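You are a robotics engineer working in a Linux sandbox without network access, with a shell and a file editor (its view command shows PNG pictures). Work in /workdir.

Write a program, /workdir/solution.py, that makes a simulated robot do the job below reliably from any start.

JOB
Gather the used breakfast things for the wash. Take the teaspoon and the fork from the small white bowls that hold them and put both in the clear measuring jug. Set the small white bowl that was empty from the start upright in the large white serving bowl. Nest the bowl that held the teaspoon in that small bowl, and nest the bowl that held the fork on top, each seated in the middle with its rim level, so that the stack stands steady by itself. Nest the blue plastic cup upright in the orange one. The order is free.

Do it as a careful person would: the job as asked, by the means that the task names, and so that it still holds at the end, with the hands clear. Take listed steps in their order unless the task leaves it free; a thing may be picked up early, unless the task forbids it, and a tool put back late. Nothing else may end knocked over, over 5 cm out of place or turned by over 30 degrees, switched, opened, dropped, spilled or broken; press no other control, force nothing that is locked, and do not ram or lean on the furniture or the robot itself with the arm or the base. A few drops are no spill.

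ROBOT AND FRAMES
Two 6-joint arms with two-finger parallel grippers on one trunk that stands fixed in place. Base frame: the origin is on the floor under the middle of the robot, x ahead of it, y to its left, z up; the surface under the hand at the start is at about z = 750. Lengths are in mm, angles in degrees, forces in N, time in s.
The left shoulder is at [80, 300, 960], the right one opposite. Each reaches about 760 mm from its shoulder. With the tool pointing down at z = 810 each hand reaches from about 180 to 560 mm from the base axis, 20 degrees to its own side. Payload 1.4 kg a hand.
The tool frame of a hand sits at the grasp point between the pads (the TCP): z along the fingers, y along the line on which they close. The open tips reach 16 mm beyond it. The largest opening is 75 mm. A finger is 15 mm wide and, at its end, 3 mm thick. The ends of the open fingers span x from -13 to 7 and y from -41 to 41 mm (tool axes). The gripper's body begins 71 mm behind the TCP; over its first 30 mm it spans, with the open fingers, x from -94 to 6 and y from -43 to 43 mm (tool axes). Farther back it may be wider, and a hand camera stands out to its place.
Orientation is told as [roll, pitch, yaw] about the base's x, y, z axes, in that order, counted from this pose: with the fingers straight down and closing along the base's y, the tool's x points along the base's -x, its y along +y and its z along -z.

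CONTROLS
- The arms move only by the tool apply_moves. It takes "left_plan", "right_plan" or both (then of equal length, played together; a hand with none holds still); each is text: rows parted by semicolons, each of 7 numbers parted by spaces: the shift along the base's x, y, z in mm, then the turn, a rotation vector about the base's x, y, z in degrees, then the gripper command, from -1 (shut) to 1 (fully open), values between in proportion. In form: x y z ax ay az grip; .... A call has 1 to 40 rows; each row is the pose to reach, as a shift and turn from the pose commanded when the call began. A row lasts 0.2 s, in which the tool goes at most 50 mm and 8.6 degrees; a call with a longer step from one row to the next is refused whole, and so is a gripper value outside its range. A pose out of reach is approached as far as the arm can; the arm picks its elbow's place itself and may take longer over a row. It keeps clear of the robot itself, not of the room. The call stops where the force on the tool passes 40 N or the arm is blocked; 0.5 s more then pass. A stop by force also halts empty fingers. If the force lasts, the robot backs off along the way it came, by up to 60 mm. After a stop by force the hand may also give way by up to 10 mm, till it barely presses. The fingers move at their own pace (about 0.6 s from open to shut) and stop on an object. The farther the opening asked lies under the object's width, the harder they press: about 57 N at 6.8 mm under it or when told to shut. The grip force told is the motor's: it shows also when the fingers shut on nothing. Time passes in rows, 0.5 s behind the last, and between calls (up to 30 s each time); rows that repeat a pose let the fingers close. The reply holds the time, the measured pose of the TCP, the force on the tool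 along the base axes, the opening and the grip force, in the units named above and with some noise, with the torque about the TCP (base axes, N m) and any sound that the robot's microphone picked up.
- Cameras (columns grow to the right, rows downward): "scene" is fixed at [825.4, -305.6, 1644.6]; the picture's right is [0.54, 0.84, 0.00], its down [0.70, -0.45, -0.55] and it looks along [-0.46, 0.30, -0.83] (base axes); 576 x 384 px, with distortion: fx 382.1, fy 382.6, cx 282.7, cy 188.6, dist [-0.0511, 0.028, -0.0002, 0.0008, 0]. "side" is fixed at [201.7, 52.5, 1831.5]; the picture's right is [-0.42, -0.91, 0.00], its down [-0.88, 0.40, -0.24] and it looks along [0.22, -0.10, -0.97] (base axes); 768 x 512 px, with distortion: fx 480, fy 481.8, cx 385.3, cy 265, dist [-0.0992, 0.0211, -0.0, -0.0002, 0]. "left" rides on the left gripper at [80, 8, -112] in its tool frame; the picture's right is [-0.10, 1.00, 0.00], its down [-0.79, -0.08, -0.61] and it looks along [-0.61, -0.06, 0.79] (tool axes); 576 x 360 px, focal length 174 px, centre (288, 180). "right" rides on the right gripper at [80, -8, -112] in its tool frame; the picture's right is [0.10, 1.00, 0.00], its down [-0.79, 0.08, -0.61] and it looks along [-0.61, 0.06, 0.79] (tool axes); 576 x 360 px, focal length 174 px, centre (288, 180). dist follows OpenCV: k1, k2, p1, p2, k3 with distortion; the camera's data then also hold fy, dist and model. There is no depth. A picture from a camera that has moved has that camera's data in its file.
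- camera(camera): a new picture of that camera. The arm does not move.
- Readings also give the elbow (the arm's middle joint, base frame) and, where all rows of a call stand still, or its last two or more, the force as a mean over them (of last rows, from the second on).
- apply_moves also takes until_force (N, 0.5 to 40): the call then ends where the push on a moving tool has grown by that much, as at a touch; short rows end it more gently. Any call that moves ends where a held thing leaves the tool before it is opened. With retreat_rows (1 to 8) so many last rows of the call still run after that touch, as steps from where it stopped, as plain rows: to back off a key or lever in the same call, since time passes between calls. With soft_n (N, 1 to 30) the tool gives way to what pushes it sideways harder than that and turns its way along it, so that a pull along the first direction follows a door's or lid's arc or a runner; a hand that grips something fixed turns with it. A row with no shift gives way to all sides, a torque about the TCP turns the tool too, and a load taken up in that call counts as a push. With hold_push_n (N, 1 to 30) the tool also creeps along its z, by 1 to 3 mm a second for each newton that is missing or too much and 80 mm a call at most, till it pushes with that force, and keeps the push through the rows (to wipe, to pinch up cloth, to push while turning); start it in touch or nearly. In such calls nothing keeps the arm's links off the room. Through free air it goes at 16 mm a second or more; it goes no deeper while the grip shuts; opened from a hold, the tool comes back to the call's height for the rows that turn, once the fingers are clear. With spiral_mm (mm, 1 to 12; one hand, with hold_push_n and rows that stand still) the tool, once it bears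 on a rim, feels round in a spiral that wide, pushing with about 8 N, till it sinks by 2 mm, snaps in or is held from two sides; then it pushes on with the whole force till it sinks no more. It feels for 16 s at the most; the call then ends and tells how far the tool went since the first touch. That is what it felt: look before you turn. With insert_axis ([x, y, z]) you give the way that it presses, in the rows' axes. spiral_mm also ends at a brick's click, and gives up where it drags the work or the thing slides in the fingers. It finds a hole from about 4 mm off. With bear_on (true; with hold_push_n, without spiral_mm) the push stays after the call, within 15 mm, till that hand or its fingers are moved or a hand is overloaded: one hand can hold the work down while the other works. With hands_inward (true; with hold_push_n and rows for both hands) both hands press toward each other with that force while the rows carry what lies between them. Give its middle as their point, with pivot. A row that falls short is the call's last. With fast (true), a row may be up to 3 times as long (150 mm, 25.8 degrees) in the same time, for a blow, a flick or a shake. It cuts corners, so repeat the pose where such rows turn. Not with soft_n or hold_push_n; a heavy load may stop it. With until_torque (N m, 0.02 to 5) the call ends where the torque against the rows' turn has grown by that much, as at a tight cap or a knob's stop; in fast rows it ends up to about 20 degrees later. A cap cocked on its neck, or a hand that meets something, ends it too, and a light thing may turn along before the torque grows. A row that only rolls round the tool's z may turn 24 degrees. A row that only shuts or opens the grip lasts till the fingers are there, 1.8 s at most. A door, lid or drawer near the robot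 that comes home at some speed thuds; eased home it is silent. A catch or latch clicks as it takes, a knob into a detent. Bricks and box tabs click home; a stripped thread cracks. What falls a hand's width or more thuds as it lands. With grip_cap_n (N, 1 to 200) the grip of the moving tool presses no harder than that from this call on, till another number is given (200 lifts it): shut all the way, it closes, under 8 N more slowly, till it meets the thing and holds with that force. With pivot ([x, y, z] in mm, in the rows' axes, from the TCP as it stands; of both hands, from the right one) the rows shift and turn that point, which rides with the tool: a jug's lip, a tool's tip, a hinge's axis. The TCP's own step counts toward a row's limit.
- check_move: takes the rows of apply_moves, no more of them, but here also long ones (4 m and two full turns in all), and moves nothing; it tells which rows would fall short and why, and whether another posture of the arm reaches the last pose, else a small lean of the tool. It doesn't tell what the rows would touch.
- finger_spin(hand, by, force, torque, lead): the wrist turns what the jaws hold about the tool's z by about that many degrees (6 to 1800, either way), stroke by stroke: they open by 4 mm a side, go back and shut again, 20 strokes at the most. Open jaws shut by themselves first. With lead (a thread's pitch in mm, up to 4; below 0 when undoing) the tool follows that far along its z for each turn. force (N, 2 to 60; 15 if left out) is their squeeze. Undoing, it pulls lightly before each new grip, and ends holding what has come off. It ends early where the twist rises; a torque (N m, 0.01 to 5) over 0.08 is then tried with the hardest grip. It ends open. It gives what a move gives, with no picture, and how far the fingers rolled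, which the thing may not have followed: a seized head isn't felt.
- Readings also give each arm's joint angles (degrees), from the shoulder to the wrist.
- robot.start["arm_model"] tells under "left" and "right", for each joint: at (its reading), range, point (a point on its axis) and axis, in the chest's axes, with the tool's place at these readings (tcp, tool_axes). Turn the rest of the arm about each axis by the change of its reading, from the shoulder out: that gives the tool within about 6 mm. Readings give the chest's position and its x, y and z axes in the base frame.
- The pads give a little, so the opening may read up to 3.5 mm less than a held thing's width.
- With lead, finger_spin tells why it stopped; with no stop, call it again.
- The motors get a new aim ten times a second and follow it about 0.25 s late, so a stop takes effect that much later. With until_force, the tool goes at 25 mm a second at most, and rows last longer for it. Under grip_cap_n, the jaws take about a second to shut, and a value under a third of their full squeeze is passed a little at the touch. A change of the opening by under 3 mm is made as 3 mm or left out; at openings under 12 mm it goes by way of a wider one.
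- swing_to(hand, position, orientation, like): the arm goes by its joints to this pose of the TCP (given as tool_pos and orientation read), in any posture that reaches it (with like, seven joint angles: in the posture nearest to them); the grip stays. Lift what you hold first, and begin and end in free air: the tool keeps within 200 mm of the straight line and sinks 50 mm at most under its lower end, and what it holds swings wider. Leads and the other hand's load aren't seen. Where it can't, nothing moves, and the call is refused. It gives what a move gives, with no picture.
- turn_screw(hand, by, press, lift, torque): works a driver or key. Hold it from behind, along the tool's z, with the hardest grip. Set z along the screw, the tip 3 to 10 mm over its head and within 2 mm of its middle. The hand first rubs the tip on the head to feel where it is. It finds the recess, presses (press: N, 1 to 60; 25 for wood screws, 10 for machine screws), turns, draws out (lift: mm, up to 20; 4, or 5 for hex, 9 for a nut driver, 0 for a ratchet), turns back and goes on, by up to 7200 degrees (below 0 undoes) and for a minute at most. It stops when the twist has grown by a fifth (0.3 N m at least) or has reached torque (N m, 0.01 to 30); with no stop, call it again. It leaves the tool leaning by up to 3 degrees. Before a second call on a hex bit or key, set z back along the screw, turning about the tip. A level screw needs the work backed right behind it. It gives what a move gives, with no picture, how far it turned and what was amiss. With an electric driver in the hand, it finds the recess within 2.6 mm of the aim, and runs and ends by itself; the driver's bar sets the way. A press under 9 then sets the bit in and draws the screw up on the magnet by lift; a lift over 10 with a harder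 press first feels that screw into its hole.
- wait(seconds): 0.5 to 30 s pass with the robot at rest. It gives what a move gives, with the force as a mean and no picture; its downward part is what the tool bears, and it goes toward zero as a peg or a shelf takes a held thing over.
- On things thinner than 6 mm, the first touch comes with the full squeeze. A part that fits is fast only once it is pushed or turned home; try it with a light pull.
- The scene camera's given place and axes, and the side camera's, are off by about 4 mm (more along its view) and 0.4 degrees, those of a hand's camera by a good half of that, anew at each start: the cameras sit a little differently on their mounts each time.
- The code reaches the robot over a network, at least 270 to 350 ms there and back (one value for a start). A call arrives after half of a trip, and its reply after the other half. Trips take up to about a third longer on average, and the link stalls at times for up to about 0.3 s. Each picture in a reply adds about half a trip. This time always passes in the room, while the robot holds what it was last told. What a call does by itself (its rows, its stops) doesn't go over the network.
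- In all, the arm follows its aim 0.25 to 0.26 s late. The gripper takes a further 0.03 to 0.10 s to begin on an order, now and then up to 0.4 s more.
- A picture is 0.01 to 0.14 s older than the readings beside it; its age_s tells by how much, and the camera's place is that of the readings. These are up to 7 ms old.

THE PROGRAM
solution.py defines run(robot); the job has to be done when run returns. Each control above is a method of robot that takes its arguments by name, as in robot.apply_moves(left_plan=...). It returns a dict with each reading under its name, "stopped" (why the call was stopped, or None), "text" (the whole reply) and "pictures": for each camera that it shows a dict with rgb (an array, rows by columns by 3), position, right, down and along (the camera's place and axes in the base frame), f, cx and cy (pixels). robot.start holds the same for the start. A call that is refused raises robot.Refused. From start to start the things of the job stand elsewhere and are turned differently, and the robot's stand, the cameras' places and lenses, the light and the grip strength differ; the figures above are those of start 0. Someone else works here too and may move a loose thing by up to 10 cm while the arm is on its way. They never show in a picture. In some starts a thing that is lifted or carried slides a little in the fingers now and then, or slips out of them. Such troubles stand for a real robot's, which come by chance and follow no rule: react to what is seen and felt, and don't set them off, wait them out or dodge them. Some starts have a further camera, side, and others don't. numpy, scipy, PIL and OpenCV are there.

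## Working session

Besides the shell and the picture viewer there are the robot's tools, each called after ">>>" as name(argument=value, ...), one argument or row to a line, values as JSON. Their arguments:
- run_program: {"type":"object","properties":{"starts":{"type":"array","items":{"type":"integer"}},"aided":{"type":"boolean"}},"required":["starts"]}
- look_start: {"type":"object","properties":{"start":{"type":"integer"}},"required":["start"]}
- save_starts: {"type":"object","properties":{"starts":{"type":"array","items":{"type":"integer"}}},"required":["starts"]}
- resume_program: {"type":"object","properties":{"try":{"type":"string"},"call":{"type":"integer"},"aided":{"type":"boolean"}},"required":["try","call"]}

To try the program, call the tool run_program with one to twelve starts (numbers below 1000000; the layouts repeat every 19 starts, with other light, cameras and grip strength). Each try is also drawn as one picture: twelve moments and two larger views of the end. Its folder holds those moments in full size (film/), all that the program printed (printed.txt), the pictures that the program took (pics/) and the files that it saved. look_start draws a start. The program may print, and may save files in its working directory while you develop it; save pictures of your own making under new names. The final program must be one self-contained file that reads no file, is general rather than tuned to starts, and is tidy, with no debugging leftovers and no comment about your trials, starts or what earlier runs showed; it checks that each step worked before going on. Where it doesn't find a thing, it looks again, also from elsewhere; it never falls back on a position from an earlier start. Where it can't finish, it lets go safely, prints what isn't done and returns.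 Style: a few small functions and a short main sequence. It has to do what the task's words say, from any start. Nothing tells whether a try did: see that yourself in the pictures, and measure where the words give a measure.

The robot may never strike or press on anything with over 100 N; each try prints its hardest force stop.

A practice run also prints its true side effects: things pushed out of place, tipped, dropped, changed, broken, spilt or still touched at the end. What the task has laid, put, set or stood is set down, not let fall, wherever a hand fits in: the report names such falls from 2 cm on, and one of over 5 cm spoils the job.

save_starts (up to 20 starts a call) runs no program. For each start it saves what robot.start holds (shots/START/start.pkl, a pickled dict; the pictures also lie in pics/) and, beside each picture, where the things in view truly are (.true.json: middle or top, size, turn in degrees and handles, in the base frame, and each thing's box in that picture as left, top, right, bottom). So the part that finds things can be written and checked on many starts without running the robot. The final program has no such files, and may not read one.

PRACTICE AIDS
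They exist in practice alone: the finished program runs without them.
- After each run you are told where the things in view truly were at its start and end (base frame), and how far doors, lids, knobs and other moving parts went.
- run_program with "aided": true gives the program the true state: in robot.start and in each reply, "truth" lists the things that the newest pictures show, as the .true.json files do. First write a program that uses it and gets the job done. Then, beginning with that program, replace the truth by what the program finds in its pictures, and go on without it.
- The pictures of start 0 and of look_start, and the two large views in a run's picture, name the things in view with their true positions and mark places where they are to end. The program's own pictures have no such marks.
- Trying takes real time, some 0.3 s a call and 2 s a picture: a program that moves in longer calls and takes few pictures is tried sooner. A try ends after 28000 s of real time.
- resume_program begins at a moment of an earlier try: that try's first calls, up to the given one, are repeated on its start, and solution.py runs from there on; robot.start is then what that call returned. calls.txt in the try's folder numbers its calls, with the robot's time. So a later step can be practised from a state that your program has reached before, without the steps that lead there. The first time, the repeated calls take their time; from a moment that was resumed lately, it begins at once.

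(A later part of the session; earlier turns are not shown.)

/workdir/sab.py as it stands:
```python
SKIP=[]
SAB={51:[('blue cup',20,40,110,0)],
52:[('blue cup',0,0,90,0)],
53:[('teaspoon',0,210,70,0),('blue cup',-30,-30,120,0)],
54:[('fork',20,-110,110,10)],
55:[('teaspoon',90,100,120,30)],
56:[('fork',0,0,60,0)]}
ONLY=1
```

```bash
cd /workdir && sed -n 420,830p prog.py
```

```text
        swing, lean, farthest, side, height = grid(np.arange(-45, 46, 15), [6, 14, 22, 30], [-26, 5], [-20, 0, 20], [16, 25, 38, 54, 75])
        heading = about(UP, np.degrees(np.arctan2(*(jug.centre - arm.pivots[0])[1::-1])) + swing)
        axes = heading @ about(Y, 90 + lean) @ about(X, 180)
        tips = apply(heading, np.c_[np.clip(32 - 133 * np.tan(np.radians(lean)), -30 + np.abs(side) / 3, farthest), side, 0 * side])
        centres = tips + np.outer(height - jug.height, UP) - axes @ self.spine[-1]
        awkward = np.abs(swing) / 20 - lean / 4 + np.abs(side) / 5 + np.interp(height, [16, 25, 54, 75], [0, 12, 115, 150])
        return centres, axes, np.outer(jug.height + 31 - height, UP) - 0.3 * tips, awkward

    def stages(self, top):
        return top * np.array([0.9, 0.6, 0.3, 0.13, 0])

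    def seated(self, jug):
        return self.inside is jug


# Pictures

class View:
    def __init__(self, mount, picture):
        self.mount = mount
        self.place, self.axes = self.given = (
            np.array(picture["position"], float),
            Rotation.from_matrix(np.array([picture[key] for key in ("right", "down", "along")]).T).as_matrix())
        self.focal = np.array([picture["f"], picture.get("fy", picture["f"])])
        self.middle, self.dist = np.array([picture["cx"], picture["cy"]]) - 0.5, picture.get("dist", np.zeros(5))
        self.rgb = cv2.GaussianBlur(np.asarray(picture["rgb"], np.float32), (0, 0), 0.7)
        self.clear = np.pad(np.ones(np.subtract(self.rgb.shape[:2], 4), np.float32), 2)
        self.blurred, self.fit, self.good, self.changed = {}, {}, True, 0 * self.clear

    def project(self, points):
        x, y, z = np.moveaxis((points - self.place) @ self.axes, -1, 0)
        z = np.maximum(z, np.hypot(x, y) / 3 + 1)
        x, y = x / z, y / z
        k1, k2, p1, p2, k3 = self.dist
        r2 = np.minimum(x * x + y * y, 1.5)
        gain = 1 + r2 * (k1 + r2 * (k2 + r2 * k3))
        bent = [x * gain + 2 * p1 * x * y + p2 * (r2 + 2 * x * x), y * gain + 2 * p2 * x * y + p1 * (r2 + 2 * y * y)]
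        return np.stack(bent, -1) * self.focal + self.middle

    def colours(self, pixels, blur):
        """Logarithms of red, green and blue, so that differences don't depend on the light."""
        if blur not in self.blurred:
            self.blurred[blur] = cv2.GaussianBlur(np.log(self.rgb + 10), (0, 0), blur / 2.5)
        return sample(self.blurred[blur], pixels)

    def along(self, pixels, directions, blur):
        """Near 1 where a clear edge runs in that direction, near -1 where one crosses it."""
        if -blur not in self.blurred:
            down, right = np.gradient(np.log(self.rgb + 10), axis=(0, 1))
            field = np.stack([right ** 2 - down ** 2, 2 * right * down], -1).sum(2) / ((right ** 2 + down ** 2).sum(2, keepdims=True) + 0.01)
            self.blurred[-blur] = cv2.GaussianBlur(field, (0, 0), blur)
        x, y = np.moveaxis(unit(directions), -1, 0)
        return (sample(self.blurred[-blur], pixels) * np.stack([y * y - x * x, -2 * x * y], -1)).sum(-1)

    def share(self, vessels):
        """How much of these vessels' outlines lay on edges in the last fit."""
        on, seen = sum((self.fit.get(vessel, 0) for vessel in vessels), np.array([0.01, 0.02]))
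        return on / seen

    def cover(self, points):
        """The pixels that a convex body covers."""
        image = np.zeros_like(self.clear)
        if ((points - self.place) @ self.axes[:, 2]).min() > 5:
            cv2.fillConvexPoly(image, cv2.convexHull(np.int32(self.project(points) + 0.5)), 1)
        return image


def traced(views, vessel):
    """How much of a vessel's outline lay on edges in these views."""
    on, seen = sum((view.fit.get(vessel, 0) for view in views), np.array([0.01, 0.01]))
    return on / seen


def sample(image, pixels):
    flat = np.float32(pixels).reshape(-1, pixels.shape[-2], 2)
    return cv2.remap(image, flat, None, cv2.INTER_LINEAR).reshape(pixels.shape[:-1] + image.shape[2:])


def outward(pixels):
    """Outward normals of a closed curve."""
    normals = unit((np.roll(pixels, -1, 0) - np.roll(pixels, 1, 0)) @ [[0, -1], [1, 0]])
    return normals * np.sign((normals * (pixels - pixels.mean(0))).sum())


def outline(view, vessel, count):
    """Points where the view's rays graze the vessel, and the picture's outward normals there."""
    mesh = vessel.surface()
    hull = cv2.convexHull(np.float32(view.project(mesh)), returnPoints=False)[:, 0]
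    corners = mesh[np.r_[hull, hull[0]]]
    run = np.r_[0, length(np.diff(corners, axis=0)).cumsum()]
    points = resample(corners, run, np.linspace(0, run[-1], count, endpoint=False))
    return points, outward(view.project(points))


def contrast(colour, inner, outer):
    """From 0 to 1: how well the colours on both sides of an outline suit a vessel of that colour."""
    red, green, blue = np.moveaxis(inner, -1, 0)
    paler, step = blue - outer[..., 2], length(inner - outer)
    if colour == "white":
        return ramp(np.maximum(paler, -0.7 * paler), 0.03, 0.5) * ramp(blue - red, -0.7, -0.4) * ramp(blue, 3.4, 3.9)
    if colour == "blue":
        return ramp(step, 0.1, 0.7) * ramp(blue - red, -0.2, 0.1)
    if colour == "orange":
        return ramp(step, 0.1, 0.5) * ramp(red - green, 0.4, 0.6)
    return ramp(paler, 0.02, 0.2) * ramp(blue - red, -0.1, -0.25)


def likeness(view, vessel, mask, blur, twists):
    """How much of a vessel's outline and rim matches the picture, and how much is in sight, for each shift and turn."""
    points, normals = outline(view, vessel, 40)
    points = np.vstack([points, vessel.surface(24)[24:48]])
    pixels = view.project(points + twists[:, None, :3] + np.cross(twists[:, None, 3:], points - vessel.centre))
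    border, rim = pixels[:, :40], pixels[:, 40:]
    colours = contrast(vessel.colour, *(view.colours(border + side * blur * normals, blur) for side in (-1, 1)))
    lines = [view.along(curve, np.roll(curve, 1, 1) - np.roll(curve, -1, 1), blur / 2.8) for curve in (border, rim)]
    seen = sample(mask, np.hstack([border, pixels]))
    return np.array([(np.hstack([colours, *lines]) * seen).mean(1), seen.mean(1)])


def utensil_likeness(view, utensil, mask, blur, centres, axes):
    """How much of a utensil's outline lies along edges that end with it, and how much is in sight, for each pose."""
    starts, ends = (view.project(placed(points, centres, axes)) for points in utensil.strokes)
    seen = sample(mask, (starts + ends) / 2) * ramp(length(ends - starts), 0, 4)
    along = view.along((starts + ends) / 2, ends - starts, blur)
    along = np.where(utensil.worth > 0, along, np.maximum(along, 0))
    return np.array([(along * seen) @ utensil.worth, seen @ np.maximum(utensil.worth, 0)]) / len(utensil.worth)


def edges(view, vessel, mask, reach):
    """Points of the outline and the near rim, their pixels' gain per mm, and how far off the picture's edges lie."""
    points, normals = outline(view, vessel, 120)
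    rim = vessel.surface()[72:144]
    near = ((view.project(points) - view.project(rim)[:, None]) * normals).sum(2).min(1) > 2 * reach + 1
    points, normals = np.vstack([points, rim[near]]), np.vstack([normals, outward(view.project(rim))[near]])
    pixels, steps = view.project(points), np.arange(-reach - 0.5, reach + 0.6, 0.5)
    gain = apply(np.stack([view.project(points + d) - pixels for d in 0.1 * np.eye(3)], 1) * 10, normals)
    probes = pixels[:, None] + steps[:, None] * normals[:, None]
    change = np.gradient(sample(view.rgb, probes), axis=1) * (sample(mask, probes) > 0.99)[..., None]
    pale = vessel.colour in ("white", "clear")
    strength = np.abs(change[..., 2]) if pale else length(change) / 1.5
    favour = np.where(pale & (change[..., 2] > 0), 0.55, 1) * (1 - 0.4 * (steps / reach) ** 2)
    best = (np.minimum(strength, 6 + strength / 10) * favour)[:, 1:-1].argmax(1) + 1
    a, b, c = (strength[np.arange(len(best)), best + k] for k in (-1, 0, 1))
    offsets = steps[best] + np.clip(0.25 * (a - c) / np.minimum(a - 2 * b + c, -1e-3), -0.5, 0.5)
    seen = sample(mask, pixels[None])[0] > 0.99
    return points[seen], gain[seen], np.where(b > (0.8 if vessel.colour == "clear" else 1.5), offsets, 1000)[seen]


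def search(score, trials, spread, blurs):
    """Keeps the best trials and breeds new ones ever closer round them. Returns the best one and its score."""
    for blur in blurs:
        scores = np.concatenate([score(trials[first:first + 1000], blur) for first in range(0, len(trials), 1000)])
        best = trials[np.argsort(-scores)[:len(trials) // 30]]
        trials = np.vstack([best, best.repeat(29, 0) + RANDOM.normal(size=(29 * len(best), len(spread))) @ spread * blur / blurs[0]])
    return best[0], scores.max()


def robust_step(rows, offsets, reach, information, pull):
    """A least-squares step that explains the offsets but for outliers; and the information that it rests on."""
    step = np.zeros(rows.shape[1])
    for _ in range(6):
        weight = 1 / (1 + ((offsets - rows @ step) / (reach / 2.5)) ** 2) ** 2 / reach ** 2
        total = rows.T @ (weight[:, None] * rows) + information
        step = np.linalg.solve(total, rows.T @ (weight * offsets) + information @ pull)
    return step, total


# What is known of the scene

class World:
    """A Kalman filter over the errors of the fixed cameras, of the arms and of the vessels' poses."""

    def __init__(self, robot):
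        self.robot = robot
        self.arms = [Arm(robot, name) for name in ("left", "right")]
        self.stands = [Stand(name, picture) for name, picture in robot.start["pictures"].items() if name in ("scene", "side")]
        self.serving = Vessel("serving bowl", "white", SERVING_BOWL)
        self.bowls = [Vessel("small bowl", "white", BOWL) for _ in range(3)]
        self.blue, self.orange = Vessel("blue cup", "blue", CUP, 44), Vessel("orange cup", "orange", CUP)
        self.jug, self.glass = Vessel("jug", "clear", JUG), Vessel("glass", "clear", GLASS)
        self.vessels = [self.serving, *self.bowls, self.blue, self.orange, self.jug]
        self.cutlery = [Utensil("teaspoon", TEASPOON), Utensil("fork", FORK)]
        doubts = {stand: np.diag([5, 5, 7, 0.008, 0.008, 0.008]) ** 2 for stand in self.stands}
        doubts.update({arm: arm.doubt([1, 2.5, 2.5, 2.5, 1.5, 3], 5) for arm in self.arms})
        doubts.update({vessel: np.diag(ON_TABLE ** 2) for vessel in self.vessels})
        ends = np.cumsum([len(doubt) for doubt in doubts.values()])
        self.slot = {part: slice(end - len(doubts[part]), end) for part, end in zip(doubts, ends)}
        self.cov = block_diag(*doubts.values())

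    def standing(self):
        return [vessel for vessel in self.vessels if not vessel.lost and not vessel.arm]

    def lay(self, thing, centre, axes, doubt, arm=None):
        thing.lay(centre, axes, arm)
        if thing in self.slot:
            slot = self.slot[thing]
            self.cov[slot], self.cov[:, slot] = 0, 0
            self.cov[slot, slot] = np.diag(doubt ** 2)

    def state(self):
        return np.concatenate([part.error for part in self.slot])

    def adopt(self, state, views):
        for part, slot in self.slot.items():
            part.error = state[slot]
        for thing in self.vessels + self.cutlery:
            thing.follow()
        for view in views:
            view.place, view.axes = view.mount.correct(*view.given)

    def motion(self, view, vessel):
        """How each part of the state shifts and turns a vessel, as seen from the view."""
        rows = np.zeros((len(self.cov), 6))
        for part, sign in ((vessel, 1), (vessel.arm, 1), (view.mount, -1)):
            if part:
                rows[self.slot[part]] += sign * part.twists(vessel.centre)
        return rows

    def picture(self, mount):
        """A new picture, with the robot masked out."""
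        view = View(mount, self.robot.camera(camera=mount.name)["pictures"][mount.name])
        view.place, view.axes = mount.correct(*view.given)
        for arm in self.arms:
            place, axes, pivots, _ = arm.forward(arm.q, arm.error)
            bodies = [placed(part + np.sign(part - part.mean(0)) * (2 if arm is mount else 8), place, axes) for part in arm.parts(arm.opening)[:4]]
            bodies += [np.vstack([end + box(*[(-35, 35)] * 3) for end in link]) for link in zip(pivots[1:], pivots[2:]) if arm is not mount]
            for body in bodies:
                view.clear *= 1 - view.cover(body)
        return view

    def masks(self, view):
        """For each vessel, the pixels where no other one hides it."""
        def remoteness(vessel):
            return 0 if vessel.arm else remoteness(vessel.inside) - 0.1 if vessel.inside else length(vessel.centre - view.place)
        free, masks = view.clear, {}
        for vessel in sorted((v for v in self.vessels if not v.lost), key=remoteness):
            masks[vessel] = free
            for container in vessel.containers():
                masks[vessel] = masks[vessel] * (1 - view.cover(container.surface()) + view.cover(container.surface()[:144]))
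            free = free if vessel.colour == "clear" else free - masks[vessel] * view.cover(vessel.surface())
        return masks

    def unexplained(self, view, thing):
        """The pixels whose edges are not those of another known thing."""
        mask = view.clear.copy()
        for vessel in self.standing():
            if thing not in [vessel, *vessel.containers()]:
                rings = np.int32(view.project(vessel.surface()) + 0.5).reshape(-1, 72, 2)
                curves = [cv2.convexHull(rings.reshape(-1, 2)), *rings[[0, -1] if vessel.colour == "clear" else [0]]]
                cv2.polylines(mask, curves, True, 0, int(2 + 6 * view.focal[0] / length(vessel.centre - view.place)))
        for other in self.cutlery:
            if other is not thing and not other.lost:
                mask *= 1 - view.cover(placed(other.margin, other.centre, other.axes))
        return mask

    def refine(self, views, state, prior):
        """Fits a state to the pictures' edges. Returns how many lie on the outlines, the state and its covariance."""
        information = np.linalg.inv(self.cov)
        self.adopt(state, views)
        masks = [self.masks(view) for view in views]
        for reach in (5, 3.5, 2.5, 1.5, 1.5):
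            rows, offsets = [np.zeros((0, len(state)))], [np.zeros(0)]
            for view, mask in zip(views, masks):
                for vessel in mask:
                    points, gain, offset = edges(view, vessel, mask[vessel], reach)
                    rows.append(np.hstack([gain, np.cross(points - vessel.centre, gain)]) @ self.motion(view, vessel).T)
                    offsets.append(offset)
                    view.fit[vessel] = np.array([(np.abs(offset) < 0.8).sum(), len(offset)]) / 120
            step, total = robust_step(np.vstack(rows), np.concatenate(offsets), reach, information, prior - state)
            state = state + step
            self.adopt(state, views)
        return sum(fit[0] for view in views for fit in view.fit.values()), state, np.linalg.inv(total)

    def seek(self, views, part, vessels):
        """The state with one part's error changed, within its doubt, so that these vessels match the pictures best."""
        state, slot = self.state(), self.slot[part]
        spread = np.linalg.cholesky(self.cov[slot, slot]).T
        pairs = [(view, v, mask, spread @ self.motion(view, v)[slot]) for view in views for v, mask in self.masks(view).items() if v in vessels]

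        def score(trials, blur):
            return sum(likeness(view, v, mask, blur, trials @ twists)[0] for view, v, mask, twists in pairs) - 0.002 * length(trials) ** 2
        state[slot] += search(score, 1.4 * RANDOM.normal(size=(900, len(spread))), 0.5 * np.eye(len(spread)), (9, 6, 4, 2.5))[0] @ spread
        return state

    def age(self):
        """Lets the doubts grow, the more the farther an arm has moved."""
        for arm in self.arms:
            far, arm.seen_at = min(1, np.abs(arm.q - arm.seen_at).max() / 0.7), arm.q
            self.cov[self.slot[arm], self.slot[arm]] += arm.doubt(np.full(6, 0.2 + 0.4 * far), 0.7 + 2 * far)
        for vessel in self.vessels:
            doubt = ANYHOW / 3 if vessel.arm else ANYHOW / 6 if vessel.inside else ON_TABLE / 7
            self.cov[self.slot[vessel], self.slot[vessel]] += np.diag(doubt ** 2)

    def align(self, views):
        """Corrects the state by the pictures that match it."""
        self.age()
        prior, landmarks = self.state(), [v for v in self.standing() if v.colour != "clear"]
        best = self.refine(views, prior, prior)
        for vessel in self.vessels:
            if vessel.arm and traced(views, vessel) < 0.65:
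                self.cov[(self.slot[vessel],) * 2] += vessel.slides().T @ vessel.slides()
        searches = [([view], view.mount, landmarks) for view in views if view.share(landmarks) < 0.8]
        searches += [(views, v, [v]) for v in self.vessels if not v.lost and np.diag(self.cov)[self.slot[v]][3] > 3e-4]
        for arguments in searches:
            best = max(best, self.refine(views, self.seek(*arguments), prior), key=lambda result: result[0])
            self.adopt(best[1], views)
        self.refine(views, best[1], prior)
        for view in views:
            view.good = view.share(landmarks) > 0.45
        self.cov = self.refine([view for view in views if view.good], best[1], prior)[2]
        self.adopt(self.state(), views)
        return views

    def look(self, *mounts):
        return self.align([self.picture(mount) for mount in mounts])

    def in_reach(self, points):
        return np.min([length(points - arm.pivots[0]) for arm in self.arms], 0) < 770

    def room_for(self, vessel, centres):
        """Which of these places on the table are within reach and not taken by another vessel."""
        free = self.in_reach(centres)
        for other in self.standing():
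            if other is not vessel and not other.inside:
                free &= length(centres[:, :2] - other.centre[:2]) > vessel.radii[-1] + other.radii[0]
        return free

    def shows(self, views, vessel):
        """Whether the pictures show a vessel on the table where it is thought to be, and nowhere near more clearly."""
        shifts = np.vstack([np.zeros(6), SHIFTS[self.room_for(vessel, vessel.centre + SHIFTS[:, :3])]])
        matched, seen = sum(likeness(view, vessel, self.masks(view)[vessel], 2.5, shifts) for view in views)
        shares = matched / (np.maximum(seen, seen[0]) + 0.01)
        trace("shows", vessel.name, shares[0], seen[0], shares.max() / shares[0])
        return seen[0] < 0.25 or shares[0] > max(0.2, shares.max() / (1.25 + 0.6 / len(views)))

    def ground(self, points):
        """The height of what lies under these points: the table or a vessel's inside."""
        near = [v for v in self.standing() if length(points[..., :2] - v.centre[:2]).min() < v.radii[1]]
        return np.max([0 * points[..., 2] + TABLE] + [vessel.ground(points) for vessel in near], 0)

    def gaps(self, points, ignore=None):
        """How near each set of points comes to each known thing."""
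        things = self.standing() + [t for t in [*self.cutlery, self.glass] if not t.lost and not t.arm and t is not ignore]
        return np.array([thing.distance(points).min(-1) for thing in things] or [np.full(points.shape[:-2], np.inf)])


def find_vessel(world, vessel, views):
    """Searches the table, square by square, for a lost vessel. Returns how well the best pose matches, and that pose."""
    stand_in, found = Vessel(vessel.name, vessel.colour, np.c_[vessel.depths, vessel.radii]), []
    masks = [world.unexplained(view, vessel) for view in views]
    for tile, (height, axes, doubt) in product(TILES, vessel.rests()):
        stand_in.lay(np.r_[tile[:2], TABLE + height], axes)
        centres = stand_in.centre + SHIFTS[:, :3]
        shifts = SHIFTS[world.room_for(vessel, centres) & (doubt is ON_TABLE or length((centres - vessel.centre)[:, :2]) < 220)]
        if len(shifts):
            matched, seen = sum(likeness(view, stand_in, mask, 2.5, shifts) for view, mask in zip(views, masks))
            shares = matched / (seen + 0.2 * len(views))
            found.append((shares.max(), stand_in.centre + shifts[shares.argmax(), :3], axes, doubt))
    return max(found, key=lambda f: f[0])


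def lying(world, utensil, trials):
    """Poses at rest on the table or on the vessels. A trial is x, y, heading, and a small extra height and pitch."""
    spine = resample(utensil.spine, utensil.spine[:, 0], np.linspace(*utensil.spine[[0, -1], 0], 60)) - utensil.middle
    middles, pitch = trials[:, :3] * [1, 1, 0], np.zeros(len(trials))
    for _ in range(4):
        points = placed(spine, middles, about(UP, trials[:, 2]) @ about(Y, pitch))
        handle, head = (world.ground(points) - points[..., 2]).reshape(-1, 2, 30).max(2).T
        pitch = pitch + np.degrees((handle - head) / np.ptp(spine[:, 0]))
    axes = about(UP, trials[:, 2]) @ about(Y, pitch + trials[:, 4])
    return middles + np.outer((handle + head) / 2 + 1 + trials[:, 3], UP) - axes @ utensil.middle, axes


def leaning(world, utensil, trials):
    """Poses in the jug, head down, against the wall. A trial is the tip's x and y, heading, extra height and roll."""
    tips = trials[:, :2] - world.jug.centre[:2]
    tips = np.c_[tips / np.maximum(1, length(tips) / 42)[:, None], 9 - world.jug.height + 2 * trials[:, 3]]
    heading = about(UP, trials[:, 2])
    along, across = (tips[:, None] @ heading)[:, 0, :2].T
    room = along + np.sqrt(53 ** 2 - across ** 2)
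    lean = np.maximum(np.arctan2(room + 3, -tips[:, 2]), np.arcsin(room / np.ptp(utensil.spine[:, 0])))
    axes = heading @ about(Y, 90 - np.degrees(lean)) @ about(X, 36 * trials[:, 4])
    return world.jug.centre + tips - axes @ (utensil.spine[-1] * [1, 1, 0.3]), axes


def dangling(world, utensil, trials):
    """Poses between the pads. A trial is the slide along and across the handle, the swing, a shift aside and a roll."""
    place, axes = utensil.arm.pose()
    swing = about(axes[:, 1], trials[:, 2])
    centres = place + apply(swing, utensil.centre - place + apply(utensil.axes, trials[:, [0, 3, 1]] * [0.5, 0.4, 0.3]))
    return centres, swing @ utensil.axes @ about(X, 4 * trials[:, 4])


def find_utensil(world, utensil, views, poses, near, spread, count=1800):
    """Searches round a place and heading for a utensil. Returns how well the best pose matches, and that pose."""
    masks = [world.unexplained(view, utensil) for view in views]

    def score(trials, blur):
        pose = poses(world, utensil, trials)
        matched, seen = sum(utensil_likeness(view, utensil, mask, blur, *pose) for view, mask in zip(views, masks))
        new = np.max([sample(view.changed, view.project(placed(utensil.spine[::2], *pose))).mean(1) for view in views], 0)
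        strayed = length(trials[:, :3] - near) * (not utensil.lost)
        return matched / (seen + 0.15 * len(views)) + 0.3 * new - 0.0007 * length(trials[:, 3:]) ** 2 - 0.002 * strayed
    trials = np.r_[near, 0, 0] + RANDOM.uniform(-1, 1, (count, 5)) * np.r_[spread, 0, 0] * RANDOM.choice([0.2, 1, 1], (count, 1))
    best, share = search(score, trials, np.diag([4, 4, 3, 2, 2]), (3, 2.5, 2, 1.5, 1, 0.7, 0.7))
    return share, *(part[0] for part in poses(world, utensil, best[None]))


# Moving

def travel(world, arm, place, axes):
```

```bash
cd /workdir && sed -n 830,1240p prog.py
```

```text
def travel(world, arm, place, axes):
    """Goes to a pose by the way that keeps the hand and its load clear of the things."""
    start, start_axes = arm.pose()
    points = arm.skin(arm.opening)
    if arm.load:
        points = np.vstack([points, (arm.load.surface(12) - start) @ start_axes])
    share = np.linspace(0, 1, 25)[1:, None]
    seeds = arm.q + share * (arm.solve(place, axes, arm.error, arm.zero)[0] - arm.q)
    detours = box([0, -50, -100, -160], [0], [0, 40, 80, 130])
    paths = start + share * (place - start) + np.minimum(1, 4 * np.minimum(share, 1 - share)) * detours[:, None]
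    postures, miss = arm.solve(paths, arm.forward(seeds, arm.error)[1], arm.error, seeds)
    swept = placed(points, *arm.forward(postures[:, 1:-2], arm.error)[:2])
    gap = np.minimum(world.gaps(swept).min(0), swept[..., 2].min(-1) - TABLE - 70)
    wanted = 15 + 30 * np.minimum(1, 5 * np.minimum(share, 1 - share))[1:-2, 0]
    cost = np.maximum(wanted - gap, 0).max(1) + miss.max(1) + length(detours) / 25
    trace("travel", detours[cost.argmin()], gap[cost.argmin()].min(), miss[cost.argmin()].max())
    arm.aim = arm.q + arm.lag + arm.sag()
    arm.follow(postures[cost.argmin()])


def park(world, arm):
    """Takes the hand up and aside, from where its camera overlooks the table."""
    side = np.sign(arm.pivots[0, 1])
    place = np.array([280, 350 * side, 1060])
    if length(arm.pose()[0] - place) > 40:
        travel(world, arm, place, about(UP, -25 * side) @ about(Y, -28) @ TOOL_DOWN)


def withdraw(world):
    employ(world, None)
    return True


def employ(world, arm):
    for other in world.arms:
        if other is not arm:
            park(world, other)


def look_closely(world, point, swing=0):
    """A picture of that place from the nearer hand: as near and as steep as it gets while it stays above all things."""
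    arm = min((arm for arm in world.arms if not arm.load), key=lambda arm: length(point - arm.pivots[0]))
    tilt, distance = grid(np.arange(5, 61, 5), np.arange(220, 421, 20))
    axes = about(UP, np.degrees(np.arctan2(*(point - arm.pivots[0])[1::-1])) + swing) @ about(Y, -tilt) @ TOOL_DOWN
    places = np.r_[point[:2], TABLE + 60] + apply(axes, np.outer(distance, [0.21, 0, -0.98]) - HAND_CAMERA)
    lowest = placed(arm.skin(arm.opening), places, axes)[..., 2].min(1)
    best = (distance / 8 + tilt / 3 + np.maximum(ABOVE_ALL - lowest, 0) + 2 * np.maximum(8 - arm.slack(places, axes), 0)).argmin()
    trace("closely", tilt[best], distance[best])
    employ(world, arm)
    travel(world, arm, places[best], axes[best])
    return world.look(arm)[0]


def look_twice(world, point):
    return [look_closely(world, point, swing) for swing in (-20, 20)]


# Finding

def locate_vessel(world, vessel, views):
    """Finds a vessel on the table. A place counts if it still matches best after a close look at it."""
    vessel.lost = True
    for spot in LOOKOUTS:
        share, centre, axes, doubt = find_vessel(world, vessel, views)
        trace("found", vessel.name, share, centre, axes[:, 2], vessel.centre)
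        if share < LEAST_SHARE[vessel.colour]:
            vessel.lost = True
        elif not vessel.lost and length(centre - vessel.centre) < 15:
            return
        else:
            for inner in world.vessels + world.cutlery:
                if vessel in inner.containers():
                    world.lay(inner, inner.centre + centre - vessel.centre, inner.axes, ANYHOW)
            world.lay(vessel, centre, axes, doubt)
        views = [*views, look_closely(world, spot if vessel.lost else centre)]
    vessel.lost = True


def locate_fallen(world, vessel, target):
    """Looks for a vessel that is not on the table in the one that it was carried to."""
    vessel.inside = target
    world.lay(vessel, target.centre + vessel.seat * UP, np.eye(3), 2.5 * ANYHOW)
    views = world.look(*world.stands, *world.arms)
    trace("fallen", traced(views, vessel), vessel.centre - target.centre)
    if traced(views, vessel) < 0.6 or (vessel.centre - target.centre)[2] < vessel.seat - 8:
        vessel.inside, vessel.lost = None, True


def find_lying(world, utensil, views, near, spread, count):
    """Like find_utensil, for a utensil at rest with either face up."""
    found = find_utensil(world, utensil, views, lying, near, spread, count)
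    utensil.turn_over()
    over = find_utensil(world, utensil, views, lying, near, spread, count)
    trace("faces", utensil.name, *found[:2], *over[:2])
    if over[0] > found[0] + 0.02:
        return over
    utensil.turn_over()
    return found


def locate_in_jug(world, utensil):
    jug, views = world.jug, []
    for swings in ((-20, 20), (45, 0, -45)):
        views += [look_closely(world, jug.centre, swing) for swing in swings]
        share, centre, axes = find_utensil(world, utensil, views, leaning, [*jug.centre[:2], 0], [42, 42, 180], 6000)
        trace("in jug", utensil.name, share, centre)
        if share > 0.19:
            utensil.lay(centre, axes)
            utensil.inside = jug
            return


def mark_changes(view, utensil):
    """Marks where a fixed camera's picture differs from its first one, and where the utensil last lay in a bowl."""
    differs = length(cv2.GaussianBlur(np.log((view.rgb + 50) / (view.mount.first_rgb + 50)), (0, 0), 1)) > 0.08
    lay = view.cover(placed(utensil.margin, utensil.centre, utensil.axes)) * bool(utensil.inside)
    view.changed = np.maximum(differs * view.clear, lay)
    return view


def locate_utensil(world, utensil, views):
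    """Looks for a utensil in the jug if it was last over it, then where the table has changed, round about."""
    last, overview = utensil.midpoint(), [mark_changes(view, utensil) for view in views if view.mount in world.stands]
    if length((last - world.jug.centre)[:2]) < 80:
        locate_in_jug(world, utensil)
    for spot in [last, last, *sorted(TILES, key=lambda tile: length((tile - last)[:2]))[:4]]:
        if not utensil.lost:
            return
        _, centre, axes = find_utensil(world, utensil, overview, lying, [*spot[:2], 0], [170, 170, 180], 15000)
        trace("overview", _, centre)
        for spread, count in (([60, 60, 180], 8000), ([25, 25, 180], 4000)):
            spot = centre + axes @ utensil.middle
            close = look_twice(world, spot)
            share, centre, axes = find_lying(world, utensil, overview + close, [*spot[:2], 0], spread, count)
        if share > 0.45 and world.in_reach(centre):
            utensil.lay(centre, axes)
            track_utensil(world, utensil, close, 0.3)
            utensil.inside = next((v for v in world.bowls if length((spot - v.centre)[:2]) < v.radii[0]), None)
        for view in overview:
            view.changed *= 1 - view.cover(placed(utensil.margin, centre, axes))


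def track_utensil(world, utensil, views, least):
    """Follows a utensil that lies near where it is thought to be. It is lost if the last view doesn't show it there."""
    near = [*utensil.midpoint()[:2], np.degrees(np.arctan2(*utensil.axes[1::-1, 0]))]
    share, centre, axes = find_utensil(world, utensil, views, lying, near, [30, 30, 25])
    matched, seen = utensil_likeness(views[-1], utensil, world.unexplained(views[-1], utensil), 0.7, centre[None], axes[None])[:, 0]
    trace("track", utensil.name, share, matched / (seen + 0.15), centre, centre - utensil.centre, np.degrees(np.arcsin(axes[2, 0])))
    utensil.lost = matched / (seen + 0.15) < least
    if not utensil.lost:
        utensil.lay(centre, axes)


def track_swing(world, utensil, views):
    """Notes it when a held utensil has clearly swung between the pads. The holding hand's picture counts threefold."""
    views = views + 2 * [view for view in views if view.mount is utensil.arm]
    share, centre, axes = find_utensil(world, utensil, views, dangling, [0, 0, 0], [15, 15, 50])
    swing = np.degrees(length(axes[:, 0] - utensil.axes[:, 0]))
    trace("swing", utensil.name, share, swing)
    if share > LEAST_SHARE["steel"] and swing > 11:
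        utensil.lay(centre, axes, utensil.arm)


def review(world):
    """Looks over the whole table and finds every vessel that stands on it."""
    withdraw(world)
    if not world.standing():
        views = [world.picture(stand) for stand in world.stands]
        for view in views:
            view.mount.first_rgb = view.rgb
        for vessel in [world.serving, *world.bowls]:
            world.lay(vessel, *find_vessel(world, vessel, views)[1:])
    views = world.look(*world.stands, *world.arms)
    for vessel in world.vessels:
        if not vessel.arm and not vessel.inside and (vessel.lost or not world.shows(views, vessel)):
            locate_vessel(world, vessel, views)
    return views


def survey(world):
    """Finds all things, and orders the bowls: the empty one, the teaspoon's, the fork's."""
    share, centre, axes, _ = find_vessel(world, world.glass, review(world))
    world.glass.lay(centre, axes)
    world.glass.lost, found = share < LEAST_SHARE["clear"], {}
    trace("glass", share, centre)
    for bowl in sorted(world.bowls, key=lambda bowl: -bowl.centre[1]):
        views = look_twice(world, bowl.centre)
        if bowl.lost or not all(world.shows([view], bowl) for view in views):
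            raise Trouble("a small bowl is not where it was")
        for utensil in world.cutlery:
            found[utensil, bowl] = find_utensil(world, utensil, views, lying, [*bowl.centre[:2], 0], [15, 15, 180], 3000)
            trace("cutlery", utensil.name, *found[utensil, bowl][:2])
    world.bowls = max(permutations(world.bowls), key=lambda order: sum(found[pair][0] for pair in zip(world.cutlery, order[1:])))
    for utensil, bowl in zip(world.cutlery, world.bowls[1:]):
        utensil.lay(*found[utensil, bowl][1:])
        utensil.inside, utensil.lost = bowl, found[utensil, bowl][0] < LEAST_SHARE["steel"]
    for bowl, name, seat in zip(world.bowls, ("empty bowl", "teaspoon's bowl", "fork's bowl"), (-24, 25, 25)):
        bowl.name, bowl.seat = name, seat
    return True


# Taking and putting

def tool_pose(hold, centre, axes):
    return centre + apply(axes, hold[0]), axes @ hold[1]


def way_out(axes, thing=None):
    """The way between the pads that leads up, and out of a vessel's mouth."""
    up = UP + thing.axes[:, 2] if isinstance(thing, Vessel) else UP
    return unit(up - (axes[..., 1] @ up)[..., None] * axes[..., 1])


def rate(world, arm, thing, places, axes, ways, opening):
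    """How easily and how freely the hand gets to these poses along these ways."""
    slack = np.minimum(arm.slack(places, axes), arm.slack(places + ways, axes))
    score, near = np.minimum(slack, 16) + 2 * np.minimum(slack - 3, 0) - 300, slack > -12
    points = placed(arm.skin(opening), places[near], axes[near])
    points = np.concatenate([points + rise * unit(ways[near])[:, None] for rise in (0, 35)], 1)
    gaps = world.gaps(points, thing)
    crowding = (np.maximum(16 - gaps, 0) + 1.5 * np.maximum(4.5 - gaps, 0) ** 3).sum(0)
    over_clutter = (points[..., 2] - TABLE - 80 * ramp(length(points[..., :2] - places[near][:, None, :2]), 50, 130)).min(1)
    in_table = np.maximum(TABLE - 12 - points[..., 2].min(1), 0)
    score[near] += 300 - crowding - np.interp(over_clutter, [-80, -6, 30], [110, 12, 0]) - 20 * in_table
    return score


def rate_seats(world, arm, thing, target, holds):
    offsets, seat_axes, ways, awkward = thing.seats(target, arm)
    places, axes = tool_pose(holds, target.centre + offsets, seat_axes)
    for other in world.cutlery:
        if other.inside is target and other is not thing and isinstance(thing, Utensil):
            swept = placed(thing.spine, target.centre + offsets + np.multiply.outer([0, 0.2, 0.4, 0.6], ways), seat_axes)
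            awkward = awkward + 2 * np.maximum(12 - other.distance(swept).min((0, 2)), 0)
    return rate(world, arm, thing, places, axes, ways + 0 * places, thing.open_to_leave) - awkward


def choose_grip(world, thing, target):
    """The arm, the hold and the side that do best both for taking a thing and for leaving it in the target."""
    (sides, side_awkward), options, best = thing.sides(), [], (-260,)
    for *hold, awkward in zip(*thing.grips()):
        places, axes = tool_pose(hold, thing.centre, thing.axes @ sides)
        for arm in world.arms:
            scores = rate(world, arm, thing, places, axes, 80 * way_out(axes, thing), thing.open_to_take) - side_awkward
            options.append((scores.max() - awkward, arm, hold, sides[scores.argmax()]))
    for score, arm, hold, side in sorted(options, key=lambda option: -option[0]):
        if score > -120 and score + 20 > best[0]:
            best = max(best, (score + rate_seats(world, arm, thing, target, hold).max(), arm, hold, side), key=lambda option: option[0])
    if len(best) == 1:
        raise Trouble(f"the {thing.name} is out of reach")
    trace("grip", best[1].name, best[0], best[2][0], np.degrees(np.arcsin(best[2][1][0, 2])))
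    return best[1:]


def take(world, thing, target):
    arm, hold, side = choose_grip(world, thing, target)
    employ(world, arm)
    planned, axes = tool_pose(hold, thing.centre, thing.axes @ side)
    arm.grip, way, views = thing.open_to_take, way_out(axes, thing), []
    travel(world, arm, planned + 80 * way, axes)
    for gap in (45, 18, 0, 0, 0):
        views += world.look(arm)
        if isinstance(thing, Utensil) and views[-1].good:
            track_utensil(world, thing, [view for view in views if view.good] + views[-1:], 0.22)
        place, axes = tool_pose(hold, thing.centre, thing.axes @ side)
        vessel = thing if isinstance(thing, Vessel) else thing.inside
        if thing.lost or length(place - planned) > 25 or vessel and not world.shows(views[-1:], vessel):
            raise Trouble(f"the {thing.name} is not where it was")
        place[2] += max(0, world.ground(place + 16 * axes[:, 2]) - 3 - (place + 16 * axes[:, 2])[2]) * isinstance(thing, Utensil)
        if length(arm.pose()[0] - place) < 3.5:
            break
        arm.line(place + gap * way, axes)
        trace("to", gap, arm.pose()[0] - place - gap * way)
        if length(arm.pose()[0] - place - gap * way) > 14:
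            raise Trouble(f"the hand does not get to the {thing.name}")
    trace("at", arm.pose()[0] - place)
    arm.jaws(0)
    place, axes = arm.pose()
    world.lay(thing, place - axes @ hold[1].T @ hold[0], axes @ hold[1].T, ANYHOW, arm)
    thing.inside, thing.taken_from, thing.home = None, thing.inside, (thing.centre, thing.axes)
    arm.line(place + 45 * UP)
    if isinstance(thing, Vessel):
        match = traced(world.look(arm, *world.stands), thing)
        trace("lifted", match, thing.hold()[0] - hold[0], np.degrees(length(thing.axes[:2, 2])))
        if match < 0.4 or (thing.hold()[0] - hold[0])[2] > 8 or length(thing.axes[:, 2] - thing.home[1][:, 2]) > np.radians(13):
            put_back(world, thing)
            raise Trouble(f"the {thing.name} slid in the fingers")
    arm.line(arm.pose()[0] + 40 * UP)


def put(world, thing, target):
    arm = thing.arm
    offsets, seat_axes, ways, _ = thing.seats(target, arm)
    scores = rate_seats(world, arm, thing, target, thing.hold()) - 2 * length(turn_between(thing.axes, seat_axes))
    best = scores.argmax()
    trace("seat", best, scores[best])
    if scores[best] < -250:
        raise Trouble(f"the {target.name} is out of reach")

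    def goal(gap):
        return tool_pose(thing.hold(), target.centre + offsets[best] + gap * ways[best] / ways[best, 2], seat_axes[best])
    employ(world, arm)
    travel(world, arm, *goal(ways[best, 2]))
    views = world.look(*world.stands, *world.arms)
    if not world.shows(views, [target, *target.containers()][-1]):
        raise Trouble(f"the {target.name} is not where it was")
    if isinstance(thing, Utensil):
        track_swing(world, thing, views)
    thing.inside = target
    for gap in thing.stages(ways[best, 2]):
        for _ in range(3):
            arm.line(*goal(gap), pace=0.35)
            match = traced(world.look(arm, *world.stands), thing)
            miss = arm.pose()[0] - goal(gap)[0]
            trace("off", gap, miss, np.degrees(thing.axes[:2, 2]), match)
            if length(miss[:2]) < thing.leeway and miss[2] < 14 and match > 0.4 or gap < 5:
                break
        if miss[2] > 14 or match < 0.4:
            break
    if gap + miss[2] > thing.highest_release:
        raise Trouble(f"the {thing.name} does not go down into the {target.name}")
    let_go(world, thing)
    if isinstance(thing, Vessel):
        world.look(arm, *world.stands)
        trace("end", thing.centre - target.centre, np.degrees(thing.axes[:2, 2]))


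def put_back(world, thing):
    """Sets a thing down where it was taken."""
    if thing.arm:
        place, axes = tool_pose(thing.hold(), *thing.home)
        if length(thing.arm.pose()[0] - place) > 60:
            travel(world, thing.arm, place + 80 * UP, axes)
        for gap in (15, 0):
            thing.arm.line(place + gap * UP, axes, pace=0.35)
        thing.inside = thing.taken_from
        let_go(world, thing)
    return True


def let_go(world, thing):
    arm = thing.arm
    arm.unload()
    world.lay(thing, thing.centre, thing.axes, ANYHOW)
    thing.lost = isinstance(thing, Utensil)
    arm.jaws(thing.open_to_leave)
    place, axes = arm.pose()
    arm.line(place + 35 * way_out(axes, thing))
    arm.line(arm.pose()[0] + 55 * UP)


def back_off(world):
    """Lifts the hands, and what they hold, clear of all things."""
    for arm in world.arms:
        with suppress(Trouble, world.robot.Refused):
            arm.grip = arm.grip if arm.load else max(arm.grip, 20)
            place, axes = arm.pose()
            lowest = arm.load.surface()[:, 2].min() if arm.load else place[2] - 20
            if arm.load:
                arm.load.inside = None
            if lowest < TABLE + 160:
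                arm.line(place + 35 * (UP if arm.load else way_out(axes)))
                arm.line(arm.pose()[0] + (TABLE + 160 - lowest - 20) * UP)


def bring(world, thing, target):
    """Tells whether a thing is seen to be well in place in the target, and takes it there if it is not."""
    views = review(world)
    if thing.lost and isinstance(thing, Utensil):
        locate_utensil(world, thing, views)
    elif thing.lost and not target.lost:
        locate_fallen(world, thing, target)
    for part in (thing, target):
        if part.lost:
            raise Trouble(f"the {part.name} is not to be seen")
    trace("state", thing.name, thing.centre - target.centre, np.degrees(thing.axes[:2, 2]))
    if thing.inside is target and thing.seated(target):
        return True
    if not thing.arm:
        take(world, thing, target)
    put(world, thing, target)


def persist(world, step, *things):
    """Repeats a step till it reports success. After a trouble the hands back off first."""
    for _ in range(6):
        try:
            if step(world, *things):
                return True
        except (Trouble, world.robot.Refused) as trouble:
            trace("TROUBLE", trouble)
            back_off(world)
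    return False


def run(robot):
    world = World(robot)
    if not persist(world, survey):
        print("Nothing is done: the small bowls were not found.")
        return
    (teaspoon, fork), (empty, second, third) = world.cutlery, world.bowls
    todo = {fork: world.jug, teaspoon: world.jug, empty: world.serving, second: empty, third: second, world.blue: world.orange}
    for thing, target in 2 * list(todo.items()):
        if thing in todo and target not in todo and thing not in (fork.inside, teaspoon.inside):
            trace("STEP", thing.name)
            if persist(world, bring, thing, target):
                del todo[thing]
            persist(world, put_back, thing)
    persist(world, withdraw)
    for thing, target in todo.items():
        print(f"Not done: the {thing.name} into the {target.name}.")
```

```bash
cd /workdir && printf 'SKIP=[]\nSAB={}\n' > sab.py && cp prog.py prog_v8.py && cat solution.py && cat lg.sh lc.sh && (time OMP_NUM_THREADS=1 timeout 560 python3 mock.py 4) 2>&1 | tail -15
```

```text
import sys
sys.path.insert(0,'/workdir')
import wrap
def run(robot): wrap.run(robot)
# lg.sh RUN from to [width]
f=runs/$1/dbg.txt; [ -f $f ] || f=/tmp/mock_start$1/dbg.txt
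awk -v a=$2 -v b=$3 '($1+0>=a && $1+0<=b) || $1!~/^[0-9]/' $f | grep -v "${5:-settle\| shows \|travel}" | sed 's/  */ /g; s/\[ /[/g; s/ \]/]/g' | cut -c1-${4:-150}
# lc.sh RUN from to [maxchars] [extra exclude]: compact log
./lg.sh $1 $2 $3 170 "settle\| shows \|travel\|closely\|state\|STEP\|look sc\|moving${5:+\|$5}" | sed 's/ d \[[^]]*\]//; s/ s[ci] [0-9.]*//g; s/look \([a-z]\)[a-z]* \[[^]]*\]/\1/; s/ teaspoon / /; s/track fork/track/; s/\(off [0-9.-]* \[[^]]*\]\) \[.*/\1/; s/\([0-9][0-9][0-9]\)\.[0-9]*/\1/g; s/  */ /g; s/TROUBLE the/!!/' | grep -v "^[0-9]* [lr] o [0-9.]* [0-9.]*$" | tr '\n' ';' | cut -c1-${4:-1800}; echo
calls 399 BAD 0 stops 0 | 
teaspoon [574. -72. 879.]; jug [560. -45. 895.]; fork [578. -36. 900.]; bowl [600. 250. 825.]; serving [600. 250. 849.]; bowl [601. 249. 850.]; bowl [604. 246. 875.]; cup [ 670. -180.  894.]; cup [ 670. -180.  850.]; 

real	2m59.703s
user	2m57.002s
sys	0m2.141s
```

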